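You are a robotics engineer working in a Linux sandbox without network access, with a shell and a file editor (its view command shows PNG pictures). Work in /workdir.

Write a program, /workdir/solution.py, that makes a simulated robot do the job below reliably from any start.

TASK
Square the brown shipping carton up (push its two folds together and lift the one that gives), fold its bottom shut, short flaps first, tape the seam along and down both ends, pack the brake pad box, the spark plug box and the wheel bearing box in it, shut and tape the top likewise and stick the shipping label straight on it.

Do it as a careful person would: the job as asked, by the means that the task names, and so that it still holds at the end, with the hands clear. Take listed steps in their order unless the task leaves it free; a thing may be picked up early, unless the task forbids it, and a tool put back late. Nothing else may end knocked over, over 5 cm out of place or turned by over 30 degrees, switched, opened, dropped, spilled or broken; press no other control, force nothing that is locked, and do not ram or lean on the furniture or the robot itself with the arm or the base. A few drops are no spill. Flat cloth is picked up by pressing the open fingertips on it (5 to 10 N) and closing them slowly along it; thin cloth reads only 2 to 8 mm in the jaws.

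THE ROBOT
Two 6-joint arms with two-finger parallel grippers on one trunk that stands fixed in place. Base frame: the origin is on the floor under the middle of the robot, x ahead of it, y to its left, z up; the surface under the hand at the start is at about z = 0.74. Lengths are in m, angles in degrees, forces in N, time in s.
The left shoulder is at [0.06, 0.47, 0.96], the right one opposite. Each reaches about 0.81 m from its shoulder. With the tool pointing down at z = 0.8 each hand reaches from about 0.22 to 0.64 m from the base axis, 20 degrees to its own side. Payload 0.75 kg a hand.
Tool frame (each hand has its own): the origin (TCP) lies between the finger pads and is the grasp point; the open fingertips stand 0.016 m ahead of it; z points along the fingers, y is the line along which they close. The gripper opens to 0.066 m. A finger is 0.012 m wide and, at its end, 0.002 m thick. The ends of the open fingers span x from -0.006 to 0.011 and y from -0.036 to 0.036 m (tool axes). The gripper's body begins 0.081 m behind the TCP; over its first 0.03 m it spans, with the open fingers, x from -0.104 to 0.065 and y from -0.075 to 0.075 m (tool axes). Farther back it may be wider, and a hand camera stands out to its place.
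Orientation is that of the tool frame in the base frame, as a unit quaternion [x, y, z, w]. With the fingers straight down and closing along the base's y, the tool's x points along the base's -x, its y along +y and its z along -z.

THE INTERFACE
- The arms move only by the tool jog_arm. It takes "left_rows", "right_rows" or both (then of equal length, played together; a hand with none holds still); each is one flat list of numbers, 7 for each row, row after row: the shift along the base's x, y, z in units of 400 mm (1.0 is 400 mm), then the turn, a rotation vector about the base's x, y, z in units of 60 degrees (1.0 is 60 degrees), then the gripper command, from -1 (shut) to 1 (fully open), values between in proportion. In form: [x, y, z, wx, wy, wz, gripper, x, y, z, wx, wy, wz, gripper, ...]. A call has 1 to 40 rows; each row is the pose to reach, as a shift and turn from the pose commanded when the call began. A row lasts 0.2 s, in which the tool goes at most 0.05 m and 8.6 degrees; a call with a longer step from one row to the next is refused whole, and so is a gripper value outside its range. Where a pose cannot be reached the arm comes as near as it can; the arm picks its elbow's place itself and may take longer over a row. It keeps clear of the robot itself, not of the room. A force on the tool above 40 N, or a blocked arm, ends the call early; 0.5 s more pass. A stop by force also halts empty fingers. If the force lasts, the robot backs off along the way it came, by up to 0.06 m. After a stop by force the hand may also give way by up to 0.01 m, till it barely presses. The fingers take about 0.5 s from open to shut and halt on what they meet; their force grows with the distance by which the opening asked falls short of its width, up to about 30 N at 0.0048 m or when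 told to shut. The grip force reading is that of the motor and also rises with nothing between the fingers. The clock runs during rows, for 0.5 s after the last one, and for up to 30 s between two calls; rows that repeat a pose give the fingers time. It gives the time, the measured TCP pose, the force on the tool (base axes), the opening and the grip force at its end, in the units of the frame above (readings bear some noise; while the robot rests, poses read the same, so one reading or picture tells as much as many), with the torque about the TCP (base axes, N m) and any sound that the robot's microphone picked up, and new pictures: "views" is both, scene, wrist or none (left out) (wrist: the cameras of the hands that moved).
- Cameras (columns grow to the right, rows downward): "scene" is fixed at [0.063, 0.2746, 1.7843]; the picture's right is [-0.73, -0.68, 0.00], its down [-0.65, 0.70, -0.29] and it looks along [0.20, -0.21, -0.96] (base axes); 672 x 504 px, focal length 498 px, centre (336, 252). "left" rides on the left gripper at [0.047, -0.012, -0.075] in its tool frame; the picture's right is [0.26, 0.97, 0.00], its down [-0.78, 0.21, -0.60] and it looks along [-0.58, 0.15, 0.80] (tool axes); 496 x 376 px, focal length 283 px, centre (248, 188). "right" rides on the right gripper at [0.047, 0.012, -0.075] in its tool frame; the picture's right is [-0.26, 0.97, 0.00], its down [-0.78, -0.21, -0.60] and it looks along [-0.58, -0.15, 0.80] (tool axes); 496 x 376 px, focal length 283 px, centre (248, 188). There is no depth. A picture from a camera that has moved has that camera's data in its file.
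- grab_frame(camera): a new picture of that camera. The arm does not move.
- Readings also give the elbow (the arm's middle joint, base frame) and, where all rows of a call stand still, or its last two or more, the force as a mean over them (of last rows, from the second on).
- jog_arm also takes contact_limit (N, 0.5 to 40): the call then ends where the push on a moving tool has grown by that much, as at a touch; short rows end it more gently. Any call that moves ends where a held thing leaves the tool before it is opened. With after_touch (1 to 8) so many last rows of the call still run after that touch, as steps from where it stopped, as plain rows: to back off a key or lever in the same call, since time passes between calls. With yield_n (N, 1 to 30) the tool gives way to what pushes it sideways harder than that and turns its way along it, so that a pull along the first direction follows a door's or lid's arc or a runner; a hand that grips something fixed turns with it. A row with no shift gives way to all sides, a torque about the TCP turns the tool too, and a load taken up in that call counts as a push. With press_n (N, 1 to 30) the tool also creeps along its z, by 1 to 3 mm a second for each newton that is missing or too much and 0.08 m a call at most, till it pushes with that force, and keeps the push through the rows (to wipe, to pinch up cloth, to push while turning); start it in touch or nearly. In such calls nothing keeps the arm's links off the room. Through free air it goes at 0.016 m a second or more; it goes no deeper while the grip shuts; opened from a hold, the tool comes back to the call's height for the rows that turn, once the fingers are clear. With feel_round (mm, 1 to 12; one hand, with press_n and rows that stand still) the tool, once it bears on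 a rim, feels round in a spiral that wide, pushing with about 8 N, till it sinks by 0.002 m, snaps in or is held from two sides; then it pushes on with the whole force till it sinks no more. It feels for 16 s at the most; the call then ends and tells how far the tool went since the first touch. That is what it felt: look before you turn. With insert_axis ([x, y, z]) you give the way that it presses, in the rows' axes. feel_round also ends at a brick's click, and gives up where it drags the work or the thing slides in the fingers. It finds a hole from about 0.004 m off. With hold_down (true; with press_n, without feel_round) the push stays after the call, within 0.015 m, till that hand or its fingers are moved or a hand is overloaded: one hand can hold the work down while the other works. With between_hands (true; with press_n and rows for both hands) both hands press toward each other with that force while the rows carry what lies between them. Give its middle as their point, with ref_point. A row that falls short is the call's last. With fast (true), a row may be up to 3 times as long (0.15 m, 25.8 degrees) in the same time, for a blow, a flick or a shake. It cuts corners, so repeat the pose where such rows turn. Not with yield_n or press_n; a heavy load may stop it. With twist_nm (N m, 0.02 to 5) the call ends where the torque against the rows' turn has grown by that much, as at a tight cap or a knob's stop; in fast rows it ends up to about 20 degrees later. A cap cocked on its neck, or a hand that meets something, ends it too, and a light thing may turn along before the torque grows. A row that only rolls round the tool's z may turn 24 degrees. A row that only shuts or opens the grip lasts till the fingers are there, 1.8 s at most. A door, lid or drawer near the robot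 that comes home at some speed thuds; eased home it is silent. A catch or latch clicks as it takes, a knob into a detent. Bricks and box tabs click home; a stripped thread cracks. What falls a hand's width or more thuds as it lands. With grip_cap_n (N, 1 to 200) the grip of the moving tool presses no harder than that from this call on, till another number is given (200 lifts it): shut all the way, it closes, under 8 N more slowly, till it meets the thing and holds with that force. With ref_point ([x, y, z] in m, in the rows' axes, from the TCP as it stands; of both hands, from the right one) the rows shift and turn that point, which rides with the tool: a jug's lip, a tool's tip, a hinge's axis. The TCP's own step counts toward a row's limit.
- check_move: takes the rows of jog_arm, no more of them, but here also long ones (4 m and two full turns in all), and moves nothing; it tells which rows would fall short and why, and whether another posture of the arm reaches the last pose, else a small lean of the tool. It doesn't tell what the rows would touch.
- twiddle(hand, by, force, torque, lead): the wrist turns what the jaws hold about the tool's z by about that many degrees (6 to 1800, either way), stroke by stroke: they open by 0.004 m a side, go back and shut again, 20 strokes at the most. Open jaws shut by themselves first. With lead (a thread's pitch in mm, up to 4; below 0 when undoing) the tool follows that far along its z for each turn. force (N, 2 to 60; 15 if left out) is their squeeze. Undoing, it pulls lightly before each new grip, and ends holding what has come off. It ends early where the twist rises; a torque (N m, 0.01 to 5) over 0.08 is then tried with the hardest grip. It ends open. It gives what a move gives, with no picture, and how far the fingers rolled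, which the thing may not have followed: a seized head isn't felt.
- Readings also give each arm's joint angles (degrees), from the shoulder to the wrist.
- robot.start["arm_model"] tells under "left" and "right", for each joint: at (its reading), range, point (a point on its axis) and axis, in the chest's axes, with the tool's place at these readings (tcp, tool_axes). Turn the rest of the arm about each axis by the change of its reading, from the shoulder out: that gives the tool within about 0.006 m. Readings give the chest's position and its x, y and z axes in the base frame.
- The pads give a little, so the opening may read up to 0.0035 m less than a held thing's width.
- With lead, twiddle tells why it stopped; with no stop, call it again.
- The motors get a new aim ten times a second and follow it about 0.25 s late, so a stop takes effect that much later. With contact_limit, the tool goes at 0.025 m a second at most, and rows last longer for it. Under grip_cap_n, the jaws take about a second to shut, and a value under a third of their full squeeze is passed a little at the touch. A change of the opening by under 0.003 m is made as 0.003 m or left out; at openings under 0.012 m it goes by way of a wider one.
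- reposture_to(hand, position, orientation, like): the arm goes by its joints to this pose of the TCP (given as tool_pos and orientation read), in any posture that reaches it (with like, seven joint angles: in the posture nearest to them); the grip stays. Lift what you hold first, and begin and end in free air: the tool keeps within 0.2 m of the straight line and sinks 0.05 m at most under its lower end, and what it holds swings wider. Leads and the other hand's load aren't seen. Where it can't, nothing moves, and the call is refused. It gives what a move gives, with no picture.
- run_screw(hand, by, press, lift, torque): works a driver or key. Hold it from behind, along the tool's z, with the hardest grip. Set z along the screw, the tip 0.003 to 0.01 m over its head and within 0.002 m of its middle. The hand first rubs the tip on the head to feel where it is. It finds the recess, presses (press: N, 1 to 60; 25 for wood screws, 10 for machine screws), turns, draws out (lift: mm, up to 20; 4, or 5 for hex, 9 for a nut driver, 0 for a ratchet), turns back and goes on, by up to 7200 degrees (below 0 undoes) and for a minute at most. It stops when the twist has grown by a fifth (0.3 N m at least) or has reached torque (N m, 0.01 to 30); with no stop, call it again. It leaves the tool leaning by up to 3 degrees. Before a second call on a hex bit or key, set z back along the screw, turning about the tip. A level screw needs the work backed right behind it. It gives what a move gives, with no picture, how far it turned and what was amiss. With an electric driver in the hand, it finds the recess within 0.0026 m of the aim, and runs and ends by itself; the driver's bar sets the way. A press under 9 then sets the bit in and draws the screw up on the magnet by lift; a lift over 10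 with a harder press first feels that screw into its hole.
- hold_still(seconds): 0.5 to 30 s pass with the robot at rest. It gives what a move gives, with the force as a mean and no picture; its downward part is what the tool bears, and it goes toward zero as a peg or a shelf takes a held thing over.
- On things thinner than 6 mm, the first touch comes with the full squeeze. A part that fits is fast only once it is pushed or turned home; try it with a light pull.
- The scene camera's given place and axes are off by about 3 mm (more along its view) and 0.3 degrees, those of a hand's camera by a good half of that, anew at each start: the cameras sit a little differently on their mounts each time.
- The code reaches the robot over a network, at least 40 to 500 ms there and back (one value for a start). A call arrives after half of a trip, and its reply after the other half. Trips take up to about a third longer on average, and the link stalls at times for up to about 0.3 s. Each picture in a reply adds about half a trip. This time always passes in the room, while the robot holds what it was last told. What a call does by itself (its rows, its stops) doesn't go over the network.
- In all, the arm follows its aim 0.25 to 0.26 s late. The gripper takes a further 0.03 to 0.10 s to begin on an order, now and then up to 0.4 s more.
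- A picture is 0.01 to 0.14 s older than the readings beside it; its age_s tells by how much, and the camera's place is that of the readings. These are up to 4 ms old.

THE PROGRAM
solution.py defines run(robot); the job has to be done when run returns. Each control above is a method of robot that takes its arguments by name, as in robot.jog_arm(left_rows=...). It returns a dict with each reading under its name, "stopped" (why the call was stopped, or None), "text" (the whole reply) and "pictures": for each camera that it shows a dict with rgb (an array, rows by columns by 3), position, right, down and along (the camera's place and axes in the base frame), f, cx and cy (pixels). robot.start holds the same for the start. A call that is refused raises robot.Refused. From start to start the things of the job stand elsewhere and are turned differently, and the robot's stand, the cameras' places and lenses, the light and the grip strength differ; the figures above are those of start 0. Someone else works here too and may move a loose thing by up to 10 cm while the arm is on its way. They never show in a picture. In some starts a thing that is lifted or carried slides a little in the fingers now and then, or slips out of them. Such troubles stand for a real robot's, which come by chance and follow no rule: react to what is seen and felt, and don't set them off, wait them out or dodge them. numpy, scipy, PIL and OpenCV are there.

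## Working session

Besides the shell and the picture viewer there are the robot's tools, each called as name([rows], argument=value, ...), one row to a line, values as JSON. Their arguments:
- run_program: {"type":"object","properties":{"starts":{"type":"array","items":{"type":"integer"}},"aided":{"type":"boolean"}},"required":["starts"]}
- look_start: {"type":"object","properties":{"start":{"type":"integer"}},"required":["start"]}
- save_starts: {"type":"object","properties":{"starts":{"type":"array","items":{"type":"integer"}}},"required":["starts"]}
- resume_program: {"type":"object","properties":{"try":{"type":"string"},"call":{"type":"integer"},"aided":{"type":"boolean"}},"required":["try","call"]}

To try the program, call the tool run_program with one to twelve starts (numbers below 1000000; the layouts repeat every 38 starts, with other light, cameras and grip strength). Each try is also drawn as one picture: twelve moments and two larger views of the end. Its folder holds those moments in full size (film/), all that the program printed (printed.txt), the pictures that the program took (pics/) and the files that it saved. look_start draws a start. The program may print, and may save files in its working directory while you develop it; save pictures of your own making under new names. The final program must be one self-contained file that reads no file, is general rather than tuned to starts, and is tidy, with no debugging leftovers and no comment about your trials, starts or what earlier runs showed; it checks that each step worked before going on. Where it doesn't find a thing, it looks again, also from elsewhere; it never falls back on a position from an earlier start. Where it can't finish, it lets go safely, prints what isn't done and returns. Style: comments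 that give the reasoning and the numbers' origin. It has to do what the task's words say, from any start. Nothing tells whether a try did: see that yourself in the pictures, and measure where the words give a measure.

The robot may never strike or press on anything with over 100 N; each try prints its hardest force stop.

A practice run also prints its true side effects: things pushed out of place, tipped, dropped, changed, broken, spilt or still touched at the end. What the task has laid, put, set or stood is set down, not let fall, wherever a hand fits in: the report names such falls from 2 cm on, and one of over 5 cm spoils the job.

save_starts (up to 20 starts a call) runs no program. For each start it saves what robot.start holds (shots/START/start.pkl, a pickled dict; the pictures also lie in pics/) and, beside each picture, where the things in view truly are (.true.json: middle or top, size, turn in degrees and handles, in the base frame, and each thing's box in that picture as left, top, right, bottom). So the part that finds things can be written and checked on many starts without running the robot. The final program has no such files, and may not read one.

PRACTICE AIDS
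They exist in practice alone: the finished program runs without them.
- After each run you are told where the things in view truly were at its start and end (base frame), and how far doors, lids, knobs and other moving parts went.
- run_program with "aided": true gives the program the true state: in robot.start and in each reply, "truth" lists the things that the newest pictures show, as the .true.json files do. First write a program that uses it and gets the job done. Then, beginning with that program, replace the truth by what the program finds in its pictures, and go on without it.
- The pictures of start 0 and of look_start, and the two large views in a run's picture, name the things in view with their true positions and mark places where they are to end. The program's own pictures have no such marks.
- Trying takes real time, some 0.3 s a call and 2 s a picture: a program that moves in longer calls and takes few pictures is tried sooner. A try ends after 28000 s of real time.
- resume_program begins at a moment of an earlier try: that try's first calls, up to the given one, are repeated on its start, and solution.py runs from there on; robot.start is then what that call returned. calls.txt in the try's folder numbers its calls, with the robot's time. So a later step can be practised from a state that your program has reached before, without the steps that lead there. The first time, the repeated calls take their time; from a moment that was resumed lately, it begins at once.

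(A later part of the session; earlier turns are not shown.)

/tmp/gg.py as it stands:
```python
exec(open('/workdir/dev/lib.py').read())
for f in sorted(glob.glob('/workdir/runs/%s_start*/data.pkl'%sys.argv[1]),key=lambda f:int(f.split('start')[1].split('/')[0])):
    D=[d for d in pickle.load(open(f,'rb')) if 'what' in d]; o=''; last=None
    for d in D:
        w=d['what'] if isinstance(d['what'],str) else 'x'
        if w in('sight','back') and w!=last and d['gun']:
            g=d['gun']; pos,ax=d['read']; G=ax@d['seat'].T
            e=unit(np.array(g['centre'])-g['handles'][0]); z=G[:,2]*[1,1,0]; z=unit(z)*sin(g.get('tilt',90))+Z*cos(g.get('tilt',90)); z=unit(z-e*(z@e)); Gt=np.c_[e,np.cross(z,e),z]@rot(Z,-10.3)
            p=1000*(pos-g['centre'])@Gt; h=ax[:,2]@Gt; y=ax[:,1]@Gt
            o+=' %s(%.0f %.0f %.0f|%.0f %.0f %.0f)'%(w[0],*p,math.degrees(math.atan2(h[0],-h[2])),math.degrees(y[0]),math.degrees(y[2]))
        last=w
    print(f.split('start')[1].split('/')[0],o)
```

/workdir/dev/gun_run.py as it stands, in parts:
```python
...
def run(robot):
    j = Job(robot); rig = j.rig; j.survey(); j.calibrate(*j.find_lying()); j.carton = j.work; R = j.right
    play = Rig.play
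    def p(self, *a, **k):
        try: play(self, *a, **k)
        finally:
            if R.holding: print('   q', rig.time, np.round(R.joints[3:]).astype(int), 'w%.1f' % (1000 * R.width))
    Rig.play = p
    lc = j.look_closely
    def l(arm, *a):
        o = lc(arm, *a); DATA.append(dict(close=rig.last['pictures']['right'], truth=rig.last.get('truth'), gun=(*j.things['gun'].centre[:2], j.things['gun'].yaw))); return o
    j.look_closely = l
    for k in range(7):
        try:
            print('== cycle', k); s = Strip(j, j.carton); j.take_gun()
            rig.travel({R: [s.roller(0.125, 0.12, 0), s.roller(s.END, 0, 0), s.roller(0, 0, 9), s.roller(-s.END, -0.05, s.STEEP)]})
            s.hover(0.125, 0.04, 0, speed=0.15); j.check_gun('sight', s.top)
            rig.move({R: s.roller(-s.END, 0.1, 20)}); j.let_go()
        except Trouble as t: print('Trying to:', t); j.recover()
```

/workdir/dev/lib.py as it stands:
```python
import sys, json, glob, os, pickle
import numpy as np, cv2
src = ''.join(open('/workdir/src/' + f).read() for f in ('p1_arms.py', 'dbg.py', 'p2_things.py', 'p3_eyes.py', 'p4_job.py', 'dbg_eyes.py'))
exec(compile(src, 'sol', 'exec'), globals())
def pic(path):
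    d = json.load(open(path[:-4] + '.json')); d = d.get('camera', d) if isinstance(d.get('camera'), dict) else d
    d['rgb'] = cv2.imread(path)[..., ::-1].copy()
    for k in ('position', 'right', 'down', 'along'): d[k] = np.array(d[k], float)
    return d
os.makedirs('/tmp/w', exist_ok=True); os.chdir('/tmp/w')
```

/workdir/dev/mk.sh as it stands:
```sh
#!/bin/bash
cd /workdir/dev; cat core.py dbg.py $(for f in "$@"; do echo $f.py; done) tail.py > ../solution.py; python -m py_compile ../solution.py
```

run_program(starts=[1,10,11,19,7], aided=true)

```text
start 1: the program ran to its end; ended at 703 s after 234 calls; force stops 0; side effects: none; picture: runs/104_start1/film.png
truly, at the start (base frame, m): brown shipping carton middle [0.358, 0.055, 0.742], turned -90.0 degrees; brake pad box middle [0.321, 0.306, 0.755], turned 114.0 degrees; brown shipping carton inside top [0.313, 0.055, 0.828], turned -90.0 degrees; spark plug box middle [0.223, 0.28, 0.752], turned -94.0 degrees; wheel bearing box middle [0.223, -0.34, 0.752], turned -84.0 degrees; shipping label middle [0.443, 0.305, 0.815], turned -90.0 degrees; brown shipping carton back wall middle [0.358, -0.115, 0.752], turned to 178.0 degrees (shut 90.0, open 0.0); brown shipping carton back bottom flap middle [0.264, -0.115, 0.752], turned to 0.0 degrees (shut 90.0, open 0.0); label feeder middle [0.469, 0.305, 0.777], turned -90.0 degrees; brown shipping carton back top flap middle [0.452, -0.115, 0.752], turned to 0.0 degrees (shut 90.0, open 0.0); brown shipping carton left wall middle [0.358, 0.09, 0.749], turned to 2.0 degrees (shut 90.0, open 0.0); brown shipping carton front bottom flap middle [0.264, 0.055, 0.742], turned to 0.0 degrees (shut 90.0, open 0.0); brown shipping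 carton front top flap middle [0.452, 0.055, 0.742], turned to 0.0 degrees (shut 90.0, open 0.0); brown shipping carton left bottom flap middle [0.268, 0.09, 0.749], turned to 0.0 degrees (shut 90.0, open 0.0); brown shipping carton left top flap middle [0.448, 0.09, 0.749], turned to 0.0 degrees (shut 90.0, open 0.0); red tape gun middle [0.382, -0.381, 0.769], turned 10.0 degrees
truly, at the end (base frame, m): brown shipping carton middle [0.358, 0.055, 0.742], turned -90.0 degrees; brake pad box middle [0.321, 0.306, 0.755], turned 114.0 degrees; brown shipping carton inside top [0.313, 0.055, 0.828], turned -90.0 degrees; spark plug box middle [0.223, 0.28, 0.752], turned -94.0 degrees; wheel bearing box middle [0.223, -0.34, 0.752], turned -84.0 degrees; shipping label middle [0.443, 0.305, 0.815], turned -90.0 degrees
truly, parts that move: brown shipping carton back wall turns from 90 (shut) to 0 (open) degrees: 178 at the start, 178 to 178 on the way, 178 at the end; brown shipping carton back bottom flap turns from 90 (shut) to 0 (open) degrees: 0 at the start, 0 to 0 on the way, 0 at the end; brown shipping carton back top flap turns from 90 (shut) to 0 (open) degrees: 0 at the start, 0 to 0 on the way, 0 at the end; brown shipping carton left wall turns from 90 (shut) to 0 (open) degrees: 2 at the start, 2 to 2 on the way, 2 at the end; brown shipping carton front bottom flap turns from 90 (shut) to 0 (open) degrees: 0 at the start, 0 to 0 on the way, 0 at the end; brown shipping carton front top flap turns from 90 (shut) to 0 (open) degrees: 0 at the start, 0 to 0 on the way, 0 at the end; brown shipping carton left bottom flap turns from 90 (shut) to 0 (open) degrees: 0 at the start, 0 to 0 on the way, 0 at the end; brown shipping carton left top flap turns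 from 90 (shut) to 0 (open) degrees: 0 at the start, 0 to 0 on the way, 0 at the end

start 10: the program ran to its end; ended at 707 s after 249 calls; force stops 0; side effects: none; picture: runs/104_start10/film.png
truly, at the start (base frame, m): brown shipping carton middle [0.358, 0.055, 0.742], turned -90.0 degrees; brake pad box middle [0.29, 0.387, 0.755], turned 132.0 degrees; brown shipping carton inside top [0.313, 0.055, 0.828], turned -90.0 degrees; spark plug box middle [0.238, 0.231, 0.752], turned -105.0 degrees; wheel bearing box middle [0.223, -0.34, 0.752], turned -84.0 degrees; shipping label middle [0.443, 0.305, 0.815], turned -90.0 degrees; label feeder middle [0.469, 0.305, 0.777], turned -90.0 degrees; brown shipping carton back bottom flap middle [0.264, -0.115, 0.752], turned to 0.0 degrees (shut 90.0, open 0.0); brown shipping carton front bottom flap middle [0.264, 0.055, 0.742], turned to 0.0 degrees (shut 90.0, open 0.0); brown shipping carton left bottom flap middle [0.268, 0.09, 0.749], turned to 0.0 degrees (shut 90.0, open 0.0); brown shipping carton back wall middle [0.358, -0.115, 0.752], turned to 178.0 degrees (shut 90.0, open 0.0); brown shipping carton left wall middle [0.358, 0.09, 0.749], turned to 2.0 degrees (shut 90.0, open 0.0); brown shipping carton back top flap middle [0.452, -0.115, 0.752], turned to 0.0 degrees (shut 90.0, open 0.0); brown shipping carton front top flap middle [0.452, 0.055, 0.742], turned to 0.0 degrees (shut 90.0, open 0.0); brown shipping carton left top flap middle [0.448, 0.09, 0.749], turned to 0.0 degrees (shut 90.0, open 0.0)
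truly, at the end (base frame, m): brown shipping carton middle [0.358, 0.055, 0.742], turned -90.0 degrees; brake pad box middle [0.29, 0.387, 0.755], turned 132.0 degrees; brown shipping carton inside top [0.313, 0.055, 0.828], turned -90.0 degrees; spark plug box middle [0.238, 0.231, 0.752], turned -105.0 degrees; wheel bearing box middle [0.223, -0.34, 0.752], turned -84.0 degrees; shipping label middle [0.443, 0.305, 0.815], turned -90.0 degrees; red tape gun middle [0.415, -0.382, 0.769], turned 9.0 degrees
truly, parts that move: brown shipping carton back bottom flap turns from 90 (shut) to 0 (open) degrees: 0 at the start, 0 to 0 on the way, 0 at the end; brown shipping carton front bottom flap turns from 90 (shut) to 0 (open) degrees: 0 at the start, 0 to 0 on the way, 0 at the end; brown shipping carton left bottom flap turns from 90 (shut) to 0 (open) degrees: 0 at the start, 0 to 0 on the way, 0 at the end; brown shipping carton back wall turns from 90 (shut) to 0 (open) degrees: 178 at the start, 178 to 178 on the way, 178 at the end; brown shipping carton left wall turns from 90 (shut) to 0 (open) degrees: 2 at the start, 2 to 2 on the way, 2 at the end; brown shipping carton back top flap turns from 90 (shut) to 0 (open) degrees: 0 at the start, 0 to 0 on the way, 0 at the end; brown shipping carton front top flap turns from 90 (shut) to 0 (open) degrees: 0 at the start, 0 to 0 on the way, 0 at the end; brown shipping carton left top flap turns from 90 (shut) to 0 (open) degrees: 0 at the start, 0 to 0 on the way, 0 at the end

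start 11: the program ran to its end; ended at 668 s after 257 calls; force stops 0; side effects: none; picture: runs/104_start11/film.png
truly, at the start (base frame, m): brown shipping carton middle [0.467, 0.089, 0.742], turned -84.0 degrees; brake pad box middle [0.273, 0.246, 0.755], turned 2.0 degrees; brown shipping carton inside top [0.422, 0.084, 0.828], turned -84.0 degrees; spark plug box middle [0.362, 0.314, 0.752], turned 78.0 degrees; wheel bearing box middle [0.254, -0.192, 0.752], turned -86.0 degrees; shipping label middle [0.523, 0.311, 0.815], turned -73.0 degrees; brown shipping carton front bottom flap middle [0.373, 0.079, 0.742], turned to 0.0 degrees (shut 90.0, open 0.0); brown shipping carton back bottom flap middle [0.392, -0.09, 0.752], turned to 0.0 degrees (shut 90.0, open 0.0); brown shipping carton left bottom flap middle [0.373, 0.115, 0.749], turned to 0.0 degrees (shut 90.0, open 0.0); brown shipping carton back wall middle [0.485, -0.08, 0.752], turned to 178.0 degrees (shut 90.0, open 0.0); brown shipping carton left wall middle [0.463, 0.124, 0.749], turned to 2.0 degrees (shut 90.0, open 0.0); label feeder middle [0.548, 0.319, 0.777], turned -73.0 degrees; brown shipping carton front top flap middle [0.56, 0.099, 0.742], turned to 0.0 degrees (shut 90.0, open 0.0); brown shipping carton left top flap middle [0.552, 0.134, 0.749], turned to 0.0 degrees (shut 90.0, open 0.0); brown shipping carton back top flap middle [0.578, -0.07, 0.752], turned to 0.0 degrees (shut 90.0, open 0.0)
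truly, at the end (base frame, m): brake pad box middle [0.273, 0.246, 0.755], turned 2.0 degrees; brown shipping carton inside top [0.422, 0.084, 0.828], turned -84.0 degrees; spark plug box middle [0.362, 0.314, 0.752], turned 78.0 degrees; wheel bearing box middle [0.254, -0.192, 0.752], turned -86.0 degrees; shipping label middle [0.523, 0.311, 0.815], turned -73.0 degrees
truly, parts that move: brown shipping carton front bottom flap turns from 90 (shut) to 0 (open) degrees: 0 at the start, 0 to 0 on the way, 0 at the end; brown shipping carton back bottom flap turns from 90 (shut) to 0 (open) degrees: 0 at the start, 0 to 0 on the way, 0 at the end; brown shipping carton left bottom flap turns from 90 (shut) to 0 (open) degrees: 0 at the start, 0 to 0 on the way, 0 at the end; brown shipping carton back wall turns from 90 (shut) to 0 (open) degrees: 178 at the start, 178 to 178 on the way, 178 at the end; brown shipping carton left wall turns from 90 (shut) to 0 (open) degrees: 2 at the start, 2 to 2 on the way, 2 at the end; brown shipping carton front top flap turns from 90 (shut) to 0 (open) degrees: 0 at the start, 0 to 0 on the way, 0 at the end; brown shipping carton left top flap turns from 90 (shut) to 0 (open) degrees: 0 at the start, 0 to 0 on the way, 0 at the end; brown shipping carton back top flap turns from 90 (shut) to 0 (open) degrees: 0 at the start, 0 to 0 on the way, 0 at the end

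start 19: the program ran to its end; ended at 695 s after 277 calls; force stops 0; side effects: none; picture: runs/104_start19/film.png
truly, at the start (base frame, m): brown shipping carton middle [0.472, 0.061, 0.742], turned -95.0 degrees; brake pad box middle [0.472, 0.379, 0.755], turned 12.0 degrees; brown shipping carton inside top [0.427, 0.065, 0.828], turned -95.0 degrees; spark plug box middle [0.432, 0.237, 0.752], turned 8.0 degrees; wheel bearing box middle [0.352, -0.304, 0.752], turned -72.0 degrees; shipping label middle [0.637, 0.376, 0.815], turned -71.0 degrees; brown shipping carton back bottom flap middle [0.365, -0.101, 0.752], turned to 0.0 degrees (shut 90.0, open 0.0); brown shipping carton back wall middle [0.458, -0.108, 0.752], turned to 178.0 degrees (shut 90.0, open 0.0); brown shipping carton front bottom flap middle [0.378, 0.069, 0.742], turned to 0.0 degrees (shut 90.0, open 0.0); brown shipping carton left bottom flap middle [0.385, 0.103, 0.749], turned to 0.0 degrees (shut 90.0, open 0.0); brown shipping carton left wall middle [0.475, 0.096, 0.749], turned to 2.0 degrees (shut 90.0, open 0.0); brown shipping carton back top flap middle [0.552, -0.116, 0.752], turned to 0.0 degrees (shut 90.0, open 0.0); brown shipping carton front top flap middle [0.565, 0.053, 0.742], turned to 0.0 degrees (shut 90.0, open 0.0); brown shipping carton left top flap middle [0.564, 0.089, 0.749], turned to 0.0 degrees (shut 90.0, open 0.0); red tape gun middle [0.577, -0.31, 0.769], turned 22.0 degrees
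truly, at the end (base frame, m): brake pad box middle [0.472, 0.379, 0.755], turned 12.0 degrees; brown shipping carton inside top [0.426, 0.067, 0.828], turned -95.0 degrees; spark plug box middle [0.432, 0.237, 0.752], turned 8.0 degrees; wheel bearing box middle [0.352, -0.304, 0.752], turned -72.0 degrees; shipping label middle [0.637, 0.376, 0.815], turned -71.0 degrees
truly, parts that move: brown shipping carton back bottom flap turns from 90 (shut) to 0 (open) degrees: 0 at the start, 0 to 0 on the way, 0 at the end; brown shipping carton back wall turns from 90 (shut) to 0 (open) degrees: 178 at the start, 178 to 178 on the way, 178 at the end; brown shipping carton front bottom flap turns from 90 (shut) to 0 (open) degrees: 0 at the start, 0 to 0 on the way, 0 at the end; brown shipping carton left bottom flap turns from 90 (shut) to 0 (open) degrees: 0 at the start, 0 to 0 on the way, 0 at the end; brown shipping carton left wall turns from 90 (shut) to 0 (open) degrees: 2 at the start, 2 to 2 on the way, 2 at the end; brown shipping carton back top flap turns from 90 (shut) to 0 (open) degrees: 0 at the start, 0 to 0.4 on the way, 0.4 at the end; brown shipping carton front top flap turns from 90 (shut) to 0 (open) degrees: 0 at the start, 0 to 0 on the way, 0 at the end; brown shipping carton left top flap turns from 90 (shut) to 0 (open) degrees: 0 at the start, 0 to 0 on the way, 0 at the end

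start 7: the program ran to its end; ended at 686 s after 237 calls; force stops 0; side effects: none; picture: runs/104_start7/film.png
truly, at the start (base frame, m): brown shipping carton middle [0.458, 0.055, 0.742], turned -90.0 degrees; brake pad box middle [0.442, 0.303, 0.755], turned 40.0 degrees; brown shipping carton inside top [0.413, 0.055, 0.828], turned -90.0 degrees; spark plug box middle [0.332, 0.224, 0.752], turned 38.0 degrees; wheel bearing box middle [0.323, -0.34, 0.752], turned -84.0 degrees; shipping label middle [0.543, 0.305, 0.815], turned -90.0 degrees; brown shipping carton back bottom flap middle [0.364, -0.115, 0.752], turned to 0.0 degrees (shut 90.0, open 0.0); brown shipping carton back wall middle [0.458, -0.115, 0.752], turned to 178.0 degrees (shut 90.0, open 0.0); brown shipping carton front bottom flap middle [0.364, 0.055, 0.742], turned to 0.0 degrees (shut 90.0, open 0.0); brown shipping carton left bottom flap middle [0.368, 0.09, 0.749], turned to 0.0 degrees (shut 90.0, open 0.0); brown shipping carton left wall middle [0.458, 0.09, 0.749], turned to 2.0 degrees (shut 90.0, open 0.0); brown shipping carton back top flap middle [0.552, -0.115, 0.752], turned to 0.0 degrees (shut 90.0, open 0.0); label feeder middle [0.569, 0.305, 0.777], turned -90.0 degrees; brown shipping carton left top flap middle [0.548, 0.09, 0.749], turned to 0.0 degrees (shut 90.0, open 0.0); brown shipping carton front top flap middle [0.552, 0.055, 0.742], turned to 0.0 degrees (shut 90.0, open 0.0); red tape gun middle [0.482, -0.381, 0.769], turned 10.0 degrees
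truly, at the end (base frame, m): brake pad box middle [0.442, 0.303, 0.755], turned 40.0 degrees; brown shipping carton inside top [0.413, 0.055, 0.828], turned -90.0 degrees; spark plug box middle [0.332, 0.224, 0.752], turned 38.0 degrees; wheel bearing box middle [0.323, -0.34, 0.752], turned -84.0 degrees; shipping label middle [0.543, 0.305, 0.815], turned -90.0 degrees
truly, parts that move: brown shipping carton back bottom flap turns from 90 (shut) to 0 (open) degrees: 0 at the start, 0 to 0 on the way, 0 at the end; brown shipping carton back wall turns from 90 (shut) to 0 (open) degrees: 178 at the start, 178 to 178 on the way, 178 at the end; brown shipping carton front bottom flap turns from 90 (shut) to 0 (open) degrees: 0 at the start, 0 to 0 on the way, 0 at the end; brown shipping carton left bottom flap turns from 90 (shut) to 0 (open) degrees: 0 at the start, 0 to 0 on the way, 0 at the end; brown shipping carton left wall turns from 90 (shut) to 0 (open) degrees: 2 at the start, 2 to 2 on the way, 2 at the end; brown shipping carton back top flap turns from 90 (shut) to 0 (open) degrees: 0 at the start, 0 to 0 on the way, 0 at the end; brown shipping carton left top flap turns from 90 (shut) to 0 (open) degrees: 0 at the start, 0 to 0 on the way, 0 at the end; brown shipping carton front top flap turns from 90 (shut) to 0 (open) degrees: 0 at the start, 0 to 0 on the way, 0 at the end
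```

```bash
cd /workdir; for s in 1 10 11 19 7; do echo "## $s" $(grep -h "REMARK\|Trying\|== cycle\|REPOS\|Error" runs/104_start$s/printed.txt | sed -E "s/right hand out of reach, approached as far as the arm can: row [0-9]+ //; s/== cycle /c/; s/\(1 is at the shoulder\)//; s/REMARK//; s/the arm can't take that pose from this posture/cant/" | cut -c1-70); done; sed -i 's/ and w!=last//' /tmp/gg.py; python /tmp/gg.py 104
```

```text
## 1 c0 162.0 ['(row 16: joint 6 at its end ; short by 0.008 m and 7.0 degree c1 290.0 ["(row 38: cant; short by 0.001 m and 5.0 degrees)"] 316.0 ["(row 18: cant; short by 0.003 m and 2.0 degrees)"] 317.2 ["(row 1: cant; short by 0.002 m and 3.0 degrees)"] c2 c3 487.0 ["(row 38: cant; short by 0.001 m and 5.0 degrees)"] 488.2 ["(row 1: cant; short by 0.007 m and 8.0 degrees)"] c4 533.2 ['(row 39: joint 6 at its end ; short by 0.004 m and 1.0 degree 585.2 ["(row 38: cant; short by 0.0 m and 5.0 degrees)"] 593.6 ['heard: thud', 'stopped in row 4 (right hand): the held thing Trying to: stopped in row 4 (right hand): the held thing left the tool 599.6 ['(row 18: joint 6 at its end ; short by 0.007 m and 7.0 degree 600.8 ['(row 1: joint 6 at its end ; short by 0.006 m and 4.0 degrees c5 Trying to: the gun is not to be seen c6 Trying to: the gun is not to be seen
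## 10 c0 c1 c2 363.0 ["(row 18: cant; short by 0.008 m and 3.0 degrees)"] c3 c4 466.7 ["(row 40: cant; short by 0.003 m and 1.0 degrees)"] 531.6 ["(row 18: cant; short by 0.004 m and 2.0 degrees)"] c5 615.8 ["(row 20: cant; short by 0.006 m and 2.0 degrees)"] c6
## 11 c0 c1 c2 c3 c4 c5 c6
## 19 c0 c1 c2 288.5 ["(row 14: cant; short by 0.001 m and 3.0 degrees)"] 289.4 ["(row 1: cant; short by 0.005 m and 4.0 degrees)"] c3 373.4 ["(row 14: cant; short by 0.001 m and 4.0 degrees)"] 374.4 ["(row 1: cant; short by 0.005 m and 4.0 degrees)"] c4 Trying to: a hand does not get to its place 502.6 ['(row 36: joint 6 at its end ; short by 0.009 m and 6.0 degree 503.5 ['(row 1: joint 6 at its end ; short by 0.005 m and 4.0 degrees c5 542.1 ["(row 14: cant; short by 0.0 m and 4.0 degrees)"] 543.0 ["(row 1: cant; short by 0.005 m and 4.0 degrees)"] 544.0 ["(row 1: cant; short by 0.002 m and 4.0 degrees)"] 545.0 ["(row 1: cant; short by 0.001 m and 4.0 degrees)"] c6
## 7 c0 148.8 ['stopped in row 6 (right hand): the held thing left the tool; Trying to: stopped in row 6 (right hand): the held thing left the tool c1 c2 c3 c4 500.9 ["(row 15: cant; short by 0.002 m and 3.0 degrees)"] c5 c6 655.5 ["(row 1: cant; short by 0.002 m and 4.0 degrees)"]
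1  s(-43 -15 -3|51 0 -0) s(-44 -15 -3|51 0 -0) s(-45 -15 -2|52 0 0) s(-44 -16 -2|52 0 0) s(-44 -15 -3|52 0 -0)
7  s(-47 -20 -12|53 1 -0) s(-42 -21 -14|51 0 -0) s(-49 -20 -17|49 -0 0) s(-43 -20 -16|49 0 -0) s(-43 -21 -14|52 -0 0) s(-44 -20 -17|50 0 0)
10  s(-43 -27 -9|33 0 0) s(-43 -27 -9|45 1 -0) s(-43 -28 -9|46 -0 0) s(-40 -28 -9|40 -0 -0) s(-44 -27 -10|38 0 0) s(-43 -27 -8|43 -0 -0) s(-42 -27 -9|45 0 0)
11  s(-43 -19 -7|42 -0 -0) s(-44 -19 -7|40 -0 0) s(-42 -20 -6|41 0 0) s(-42 -20 -6|39 0 0) s(-46 -20 -7|49 -0 0) s(-40 -19 -6|40 0 0) s(-43 -20 -8|52 -0 -0)
19  s(-43 -9 -2|51 1 0) s(-44 -9 -1|51 1 0) s(-44 -9 -2|51 1 0) s(-44 -8 -2|51 1 0) s(-43 -9 -2|52 1 0) s(-44 -9 -2|52 1 0)
```

```bash
cd /workdir; ls; wc -l src/*.py; cat src/mk.sh; ls dev | head -100; ls runs | tail -30
```

```text
__pycache__
dev
pics
runs
shots
solution.py
src
start0
    46 src/dbg.py
    49 src/dbg_eyes.py
   418 src/p1_arms.py
   110 src/p2_things.py
   421 src/p3_eyes.py
   942 src/p4_job.py
  1986 total
#!/bin/bash
# mk.sh main.py : debug build
cd /workdir/src; cat p1_arms.py dbg.py p2_things.py $(ls p3_*.py 2>/dev/null) p4_job.py dbg_eyes.py "$@" > ../solution.py; python -m py_compile ../solution.py
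at.py
cal1.py
cal102.pkl
cal102b.pkl
cal2.py
cal3.py
cal4.py
cal5.py
cal6.py
cal_run.py
core.py
dbg.py
dbg_geo.py
e1.py
e10.py
e11.py
e12.py
e13.py
e13_plough.py
e14.py
e15.py
e16.py
e17.py
e18.py
e19.py
e2.py
e20.py
e21.py
e22.py
e23.py
e24.py
e25.py
e26.py
e27.py
e3.py
e4.py
e5.py
e6.py
e7.py
e8.py
e9.py
ed.py
face.py
full.py
gun.py
gun_run.py
k1.py
k2.py
kin.py
last.sh
layouts.py
lib.py
lib0.py
lst.sh
mk.sh
mock.py
mockall.sh
mont.py
p.sh
p4_old.py
p4_tip.py
probe.pkl
q.sh
reach.py
s.py
src_098
src_100
src_103
tail.py
tapelib.py
vis.py
100_start5
101_start1
101_start13
101_start2
101_start3
101_start35
101_start5
101_start6
101_start8
102_start1
102_start2
102_start3
102_start8
103_start1
103_start10
103_start11
103_start15
103_start19
103_start2
103_start20
103_start24
103_start3
103_start5
103_start8
103_start9
104_start1
104_start10
104_start11
104_start19
104_start7
```

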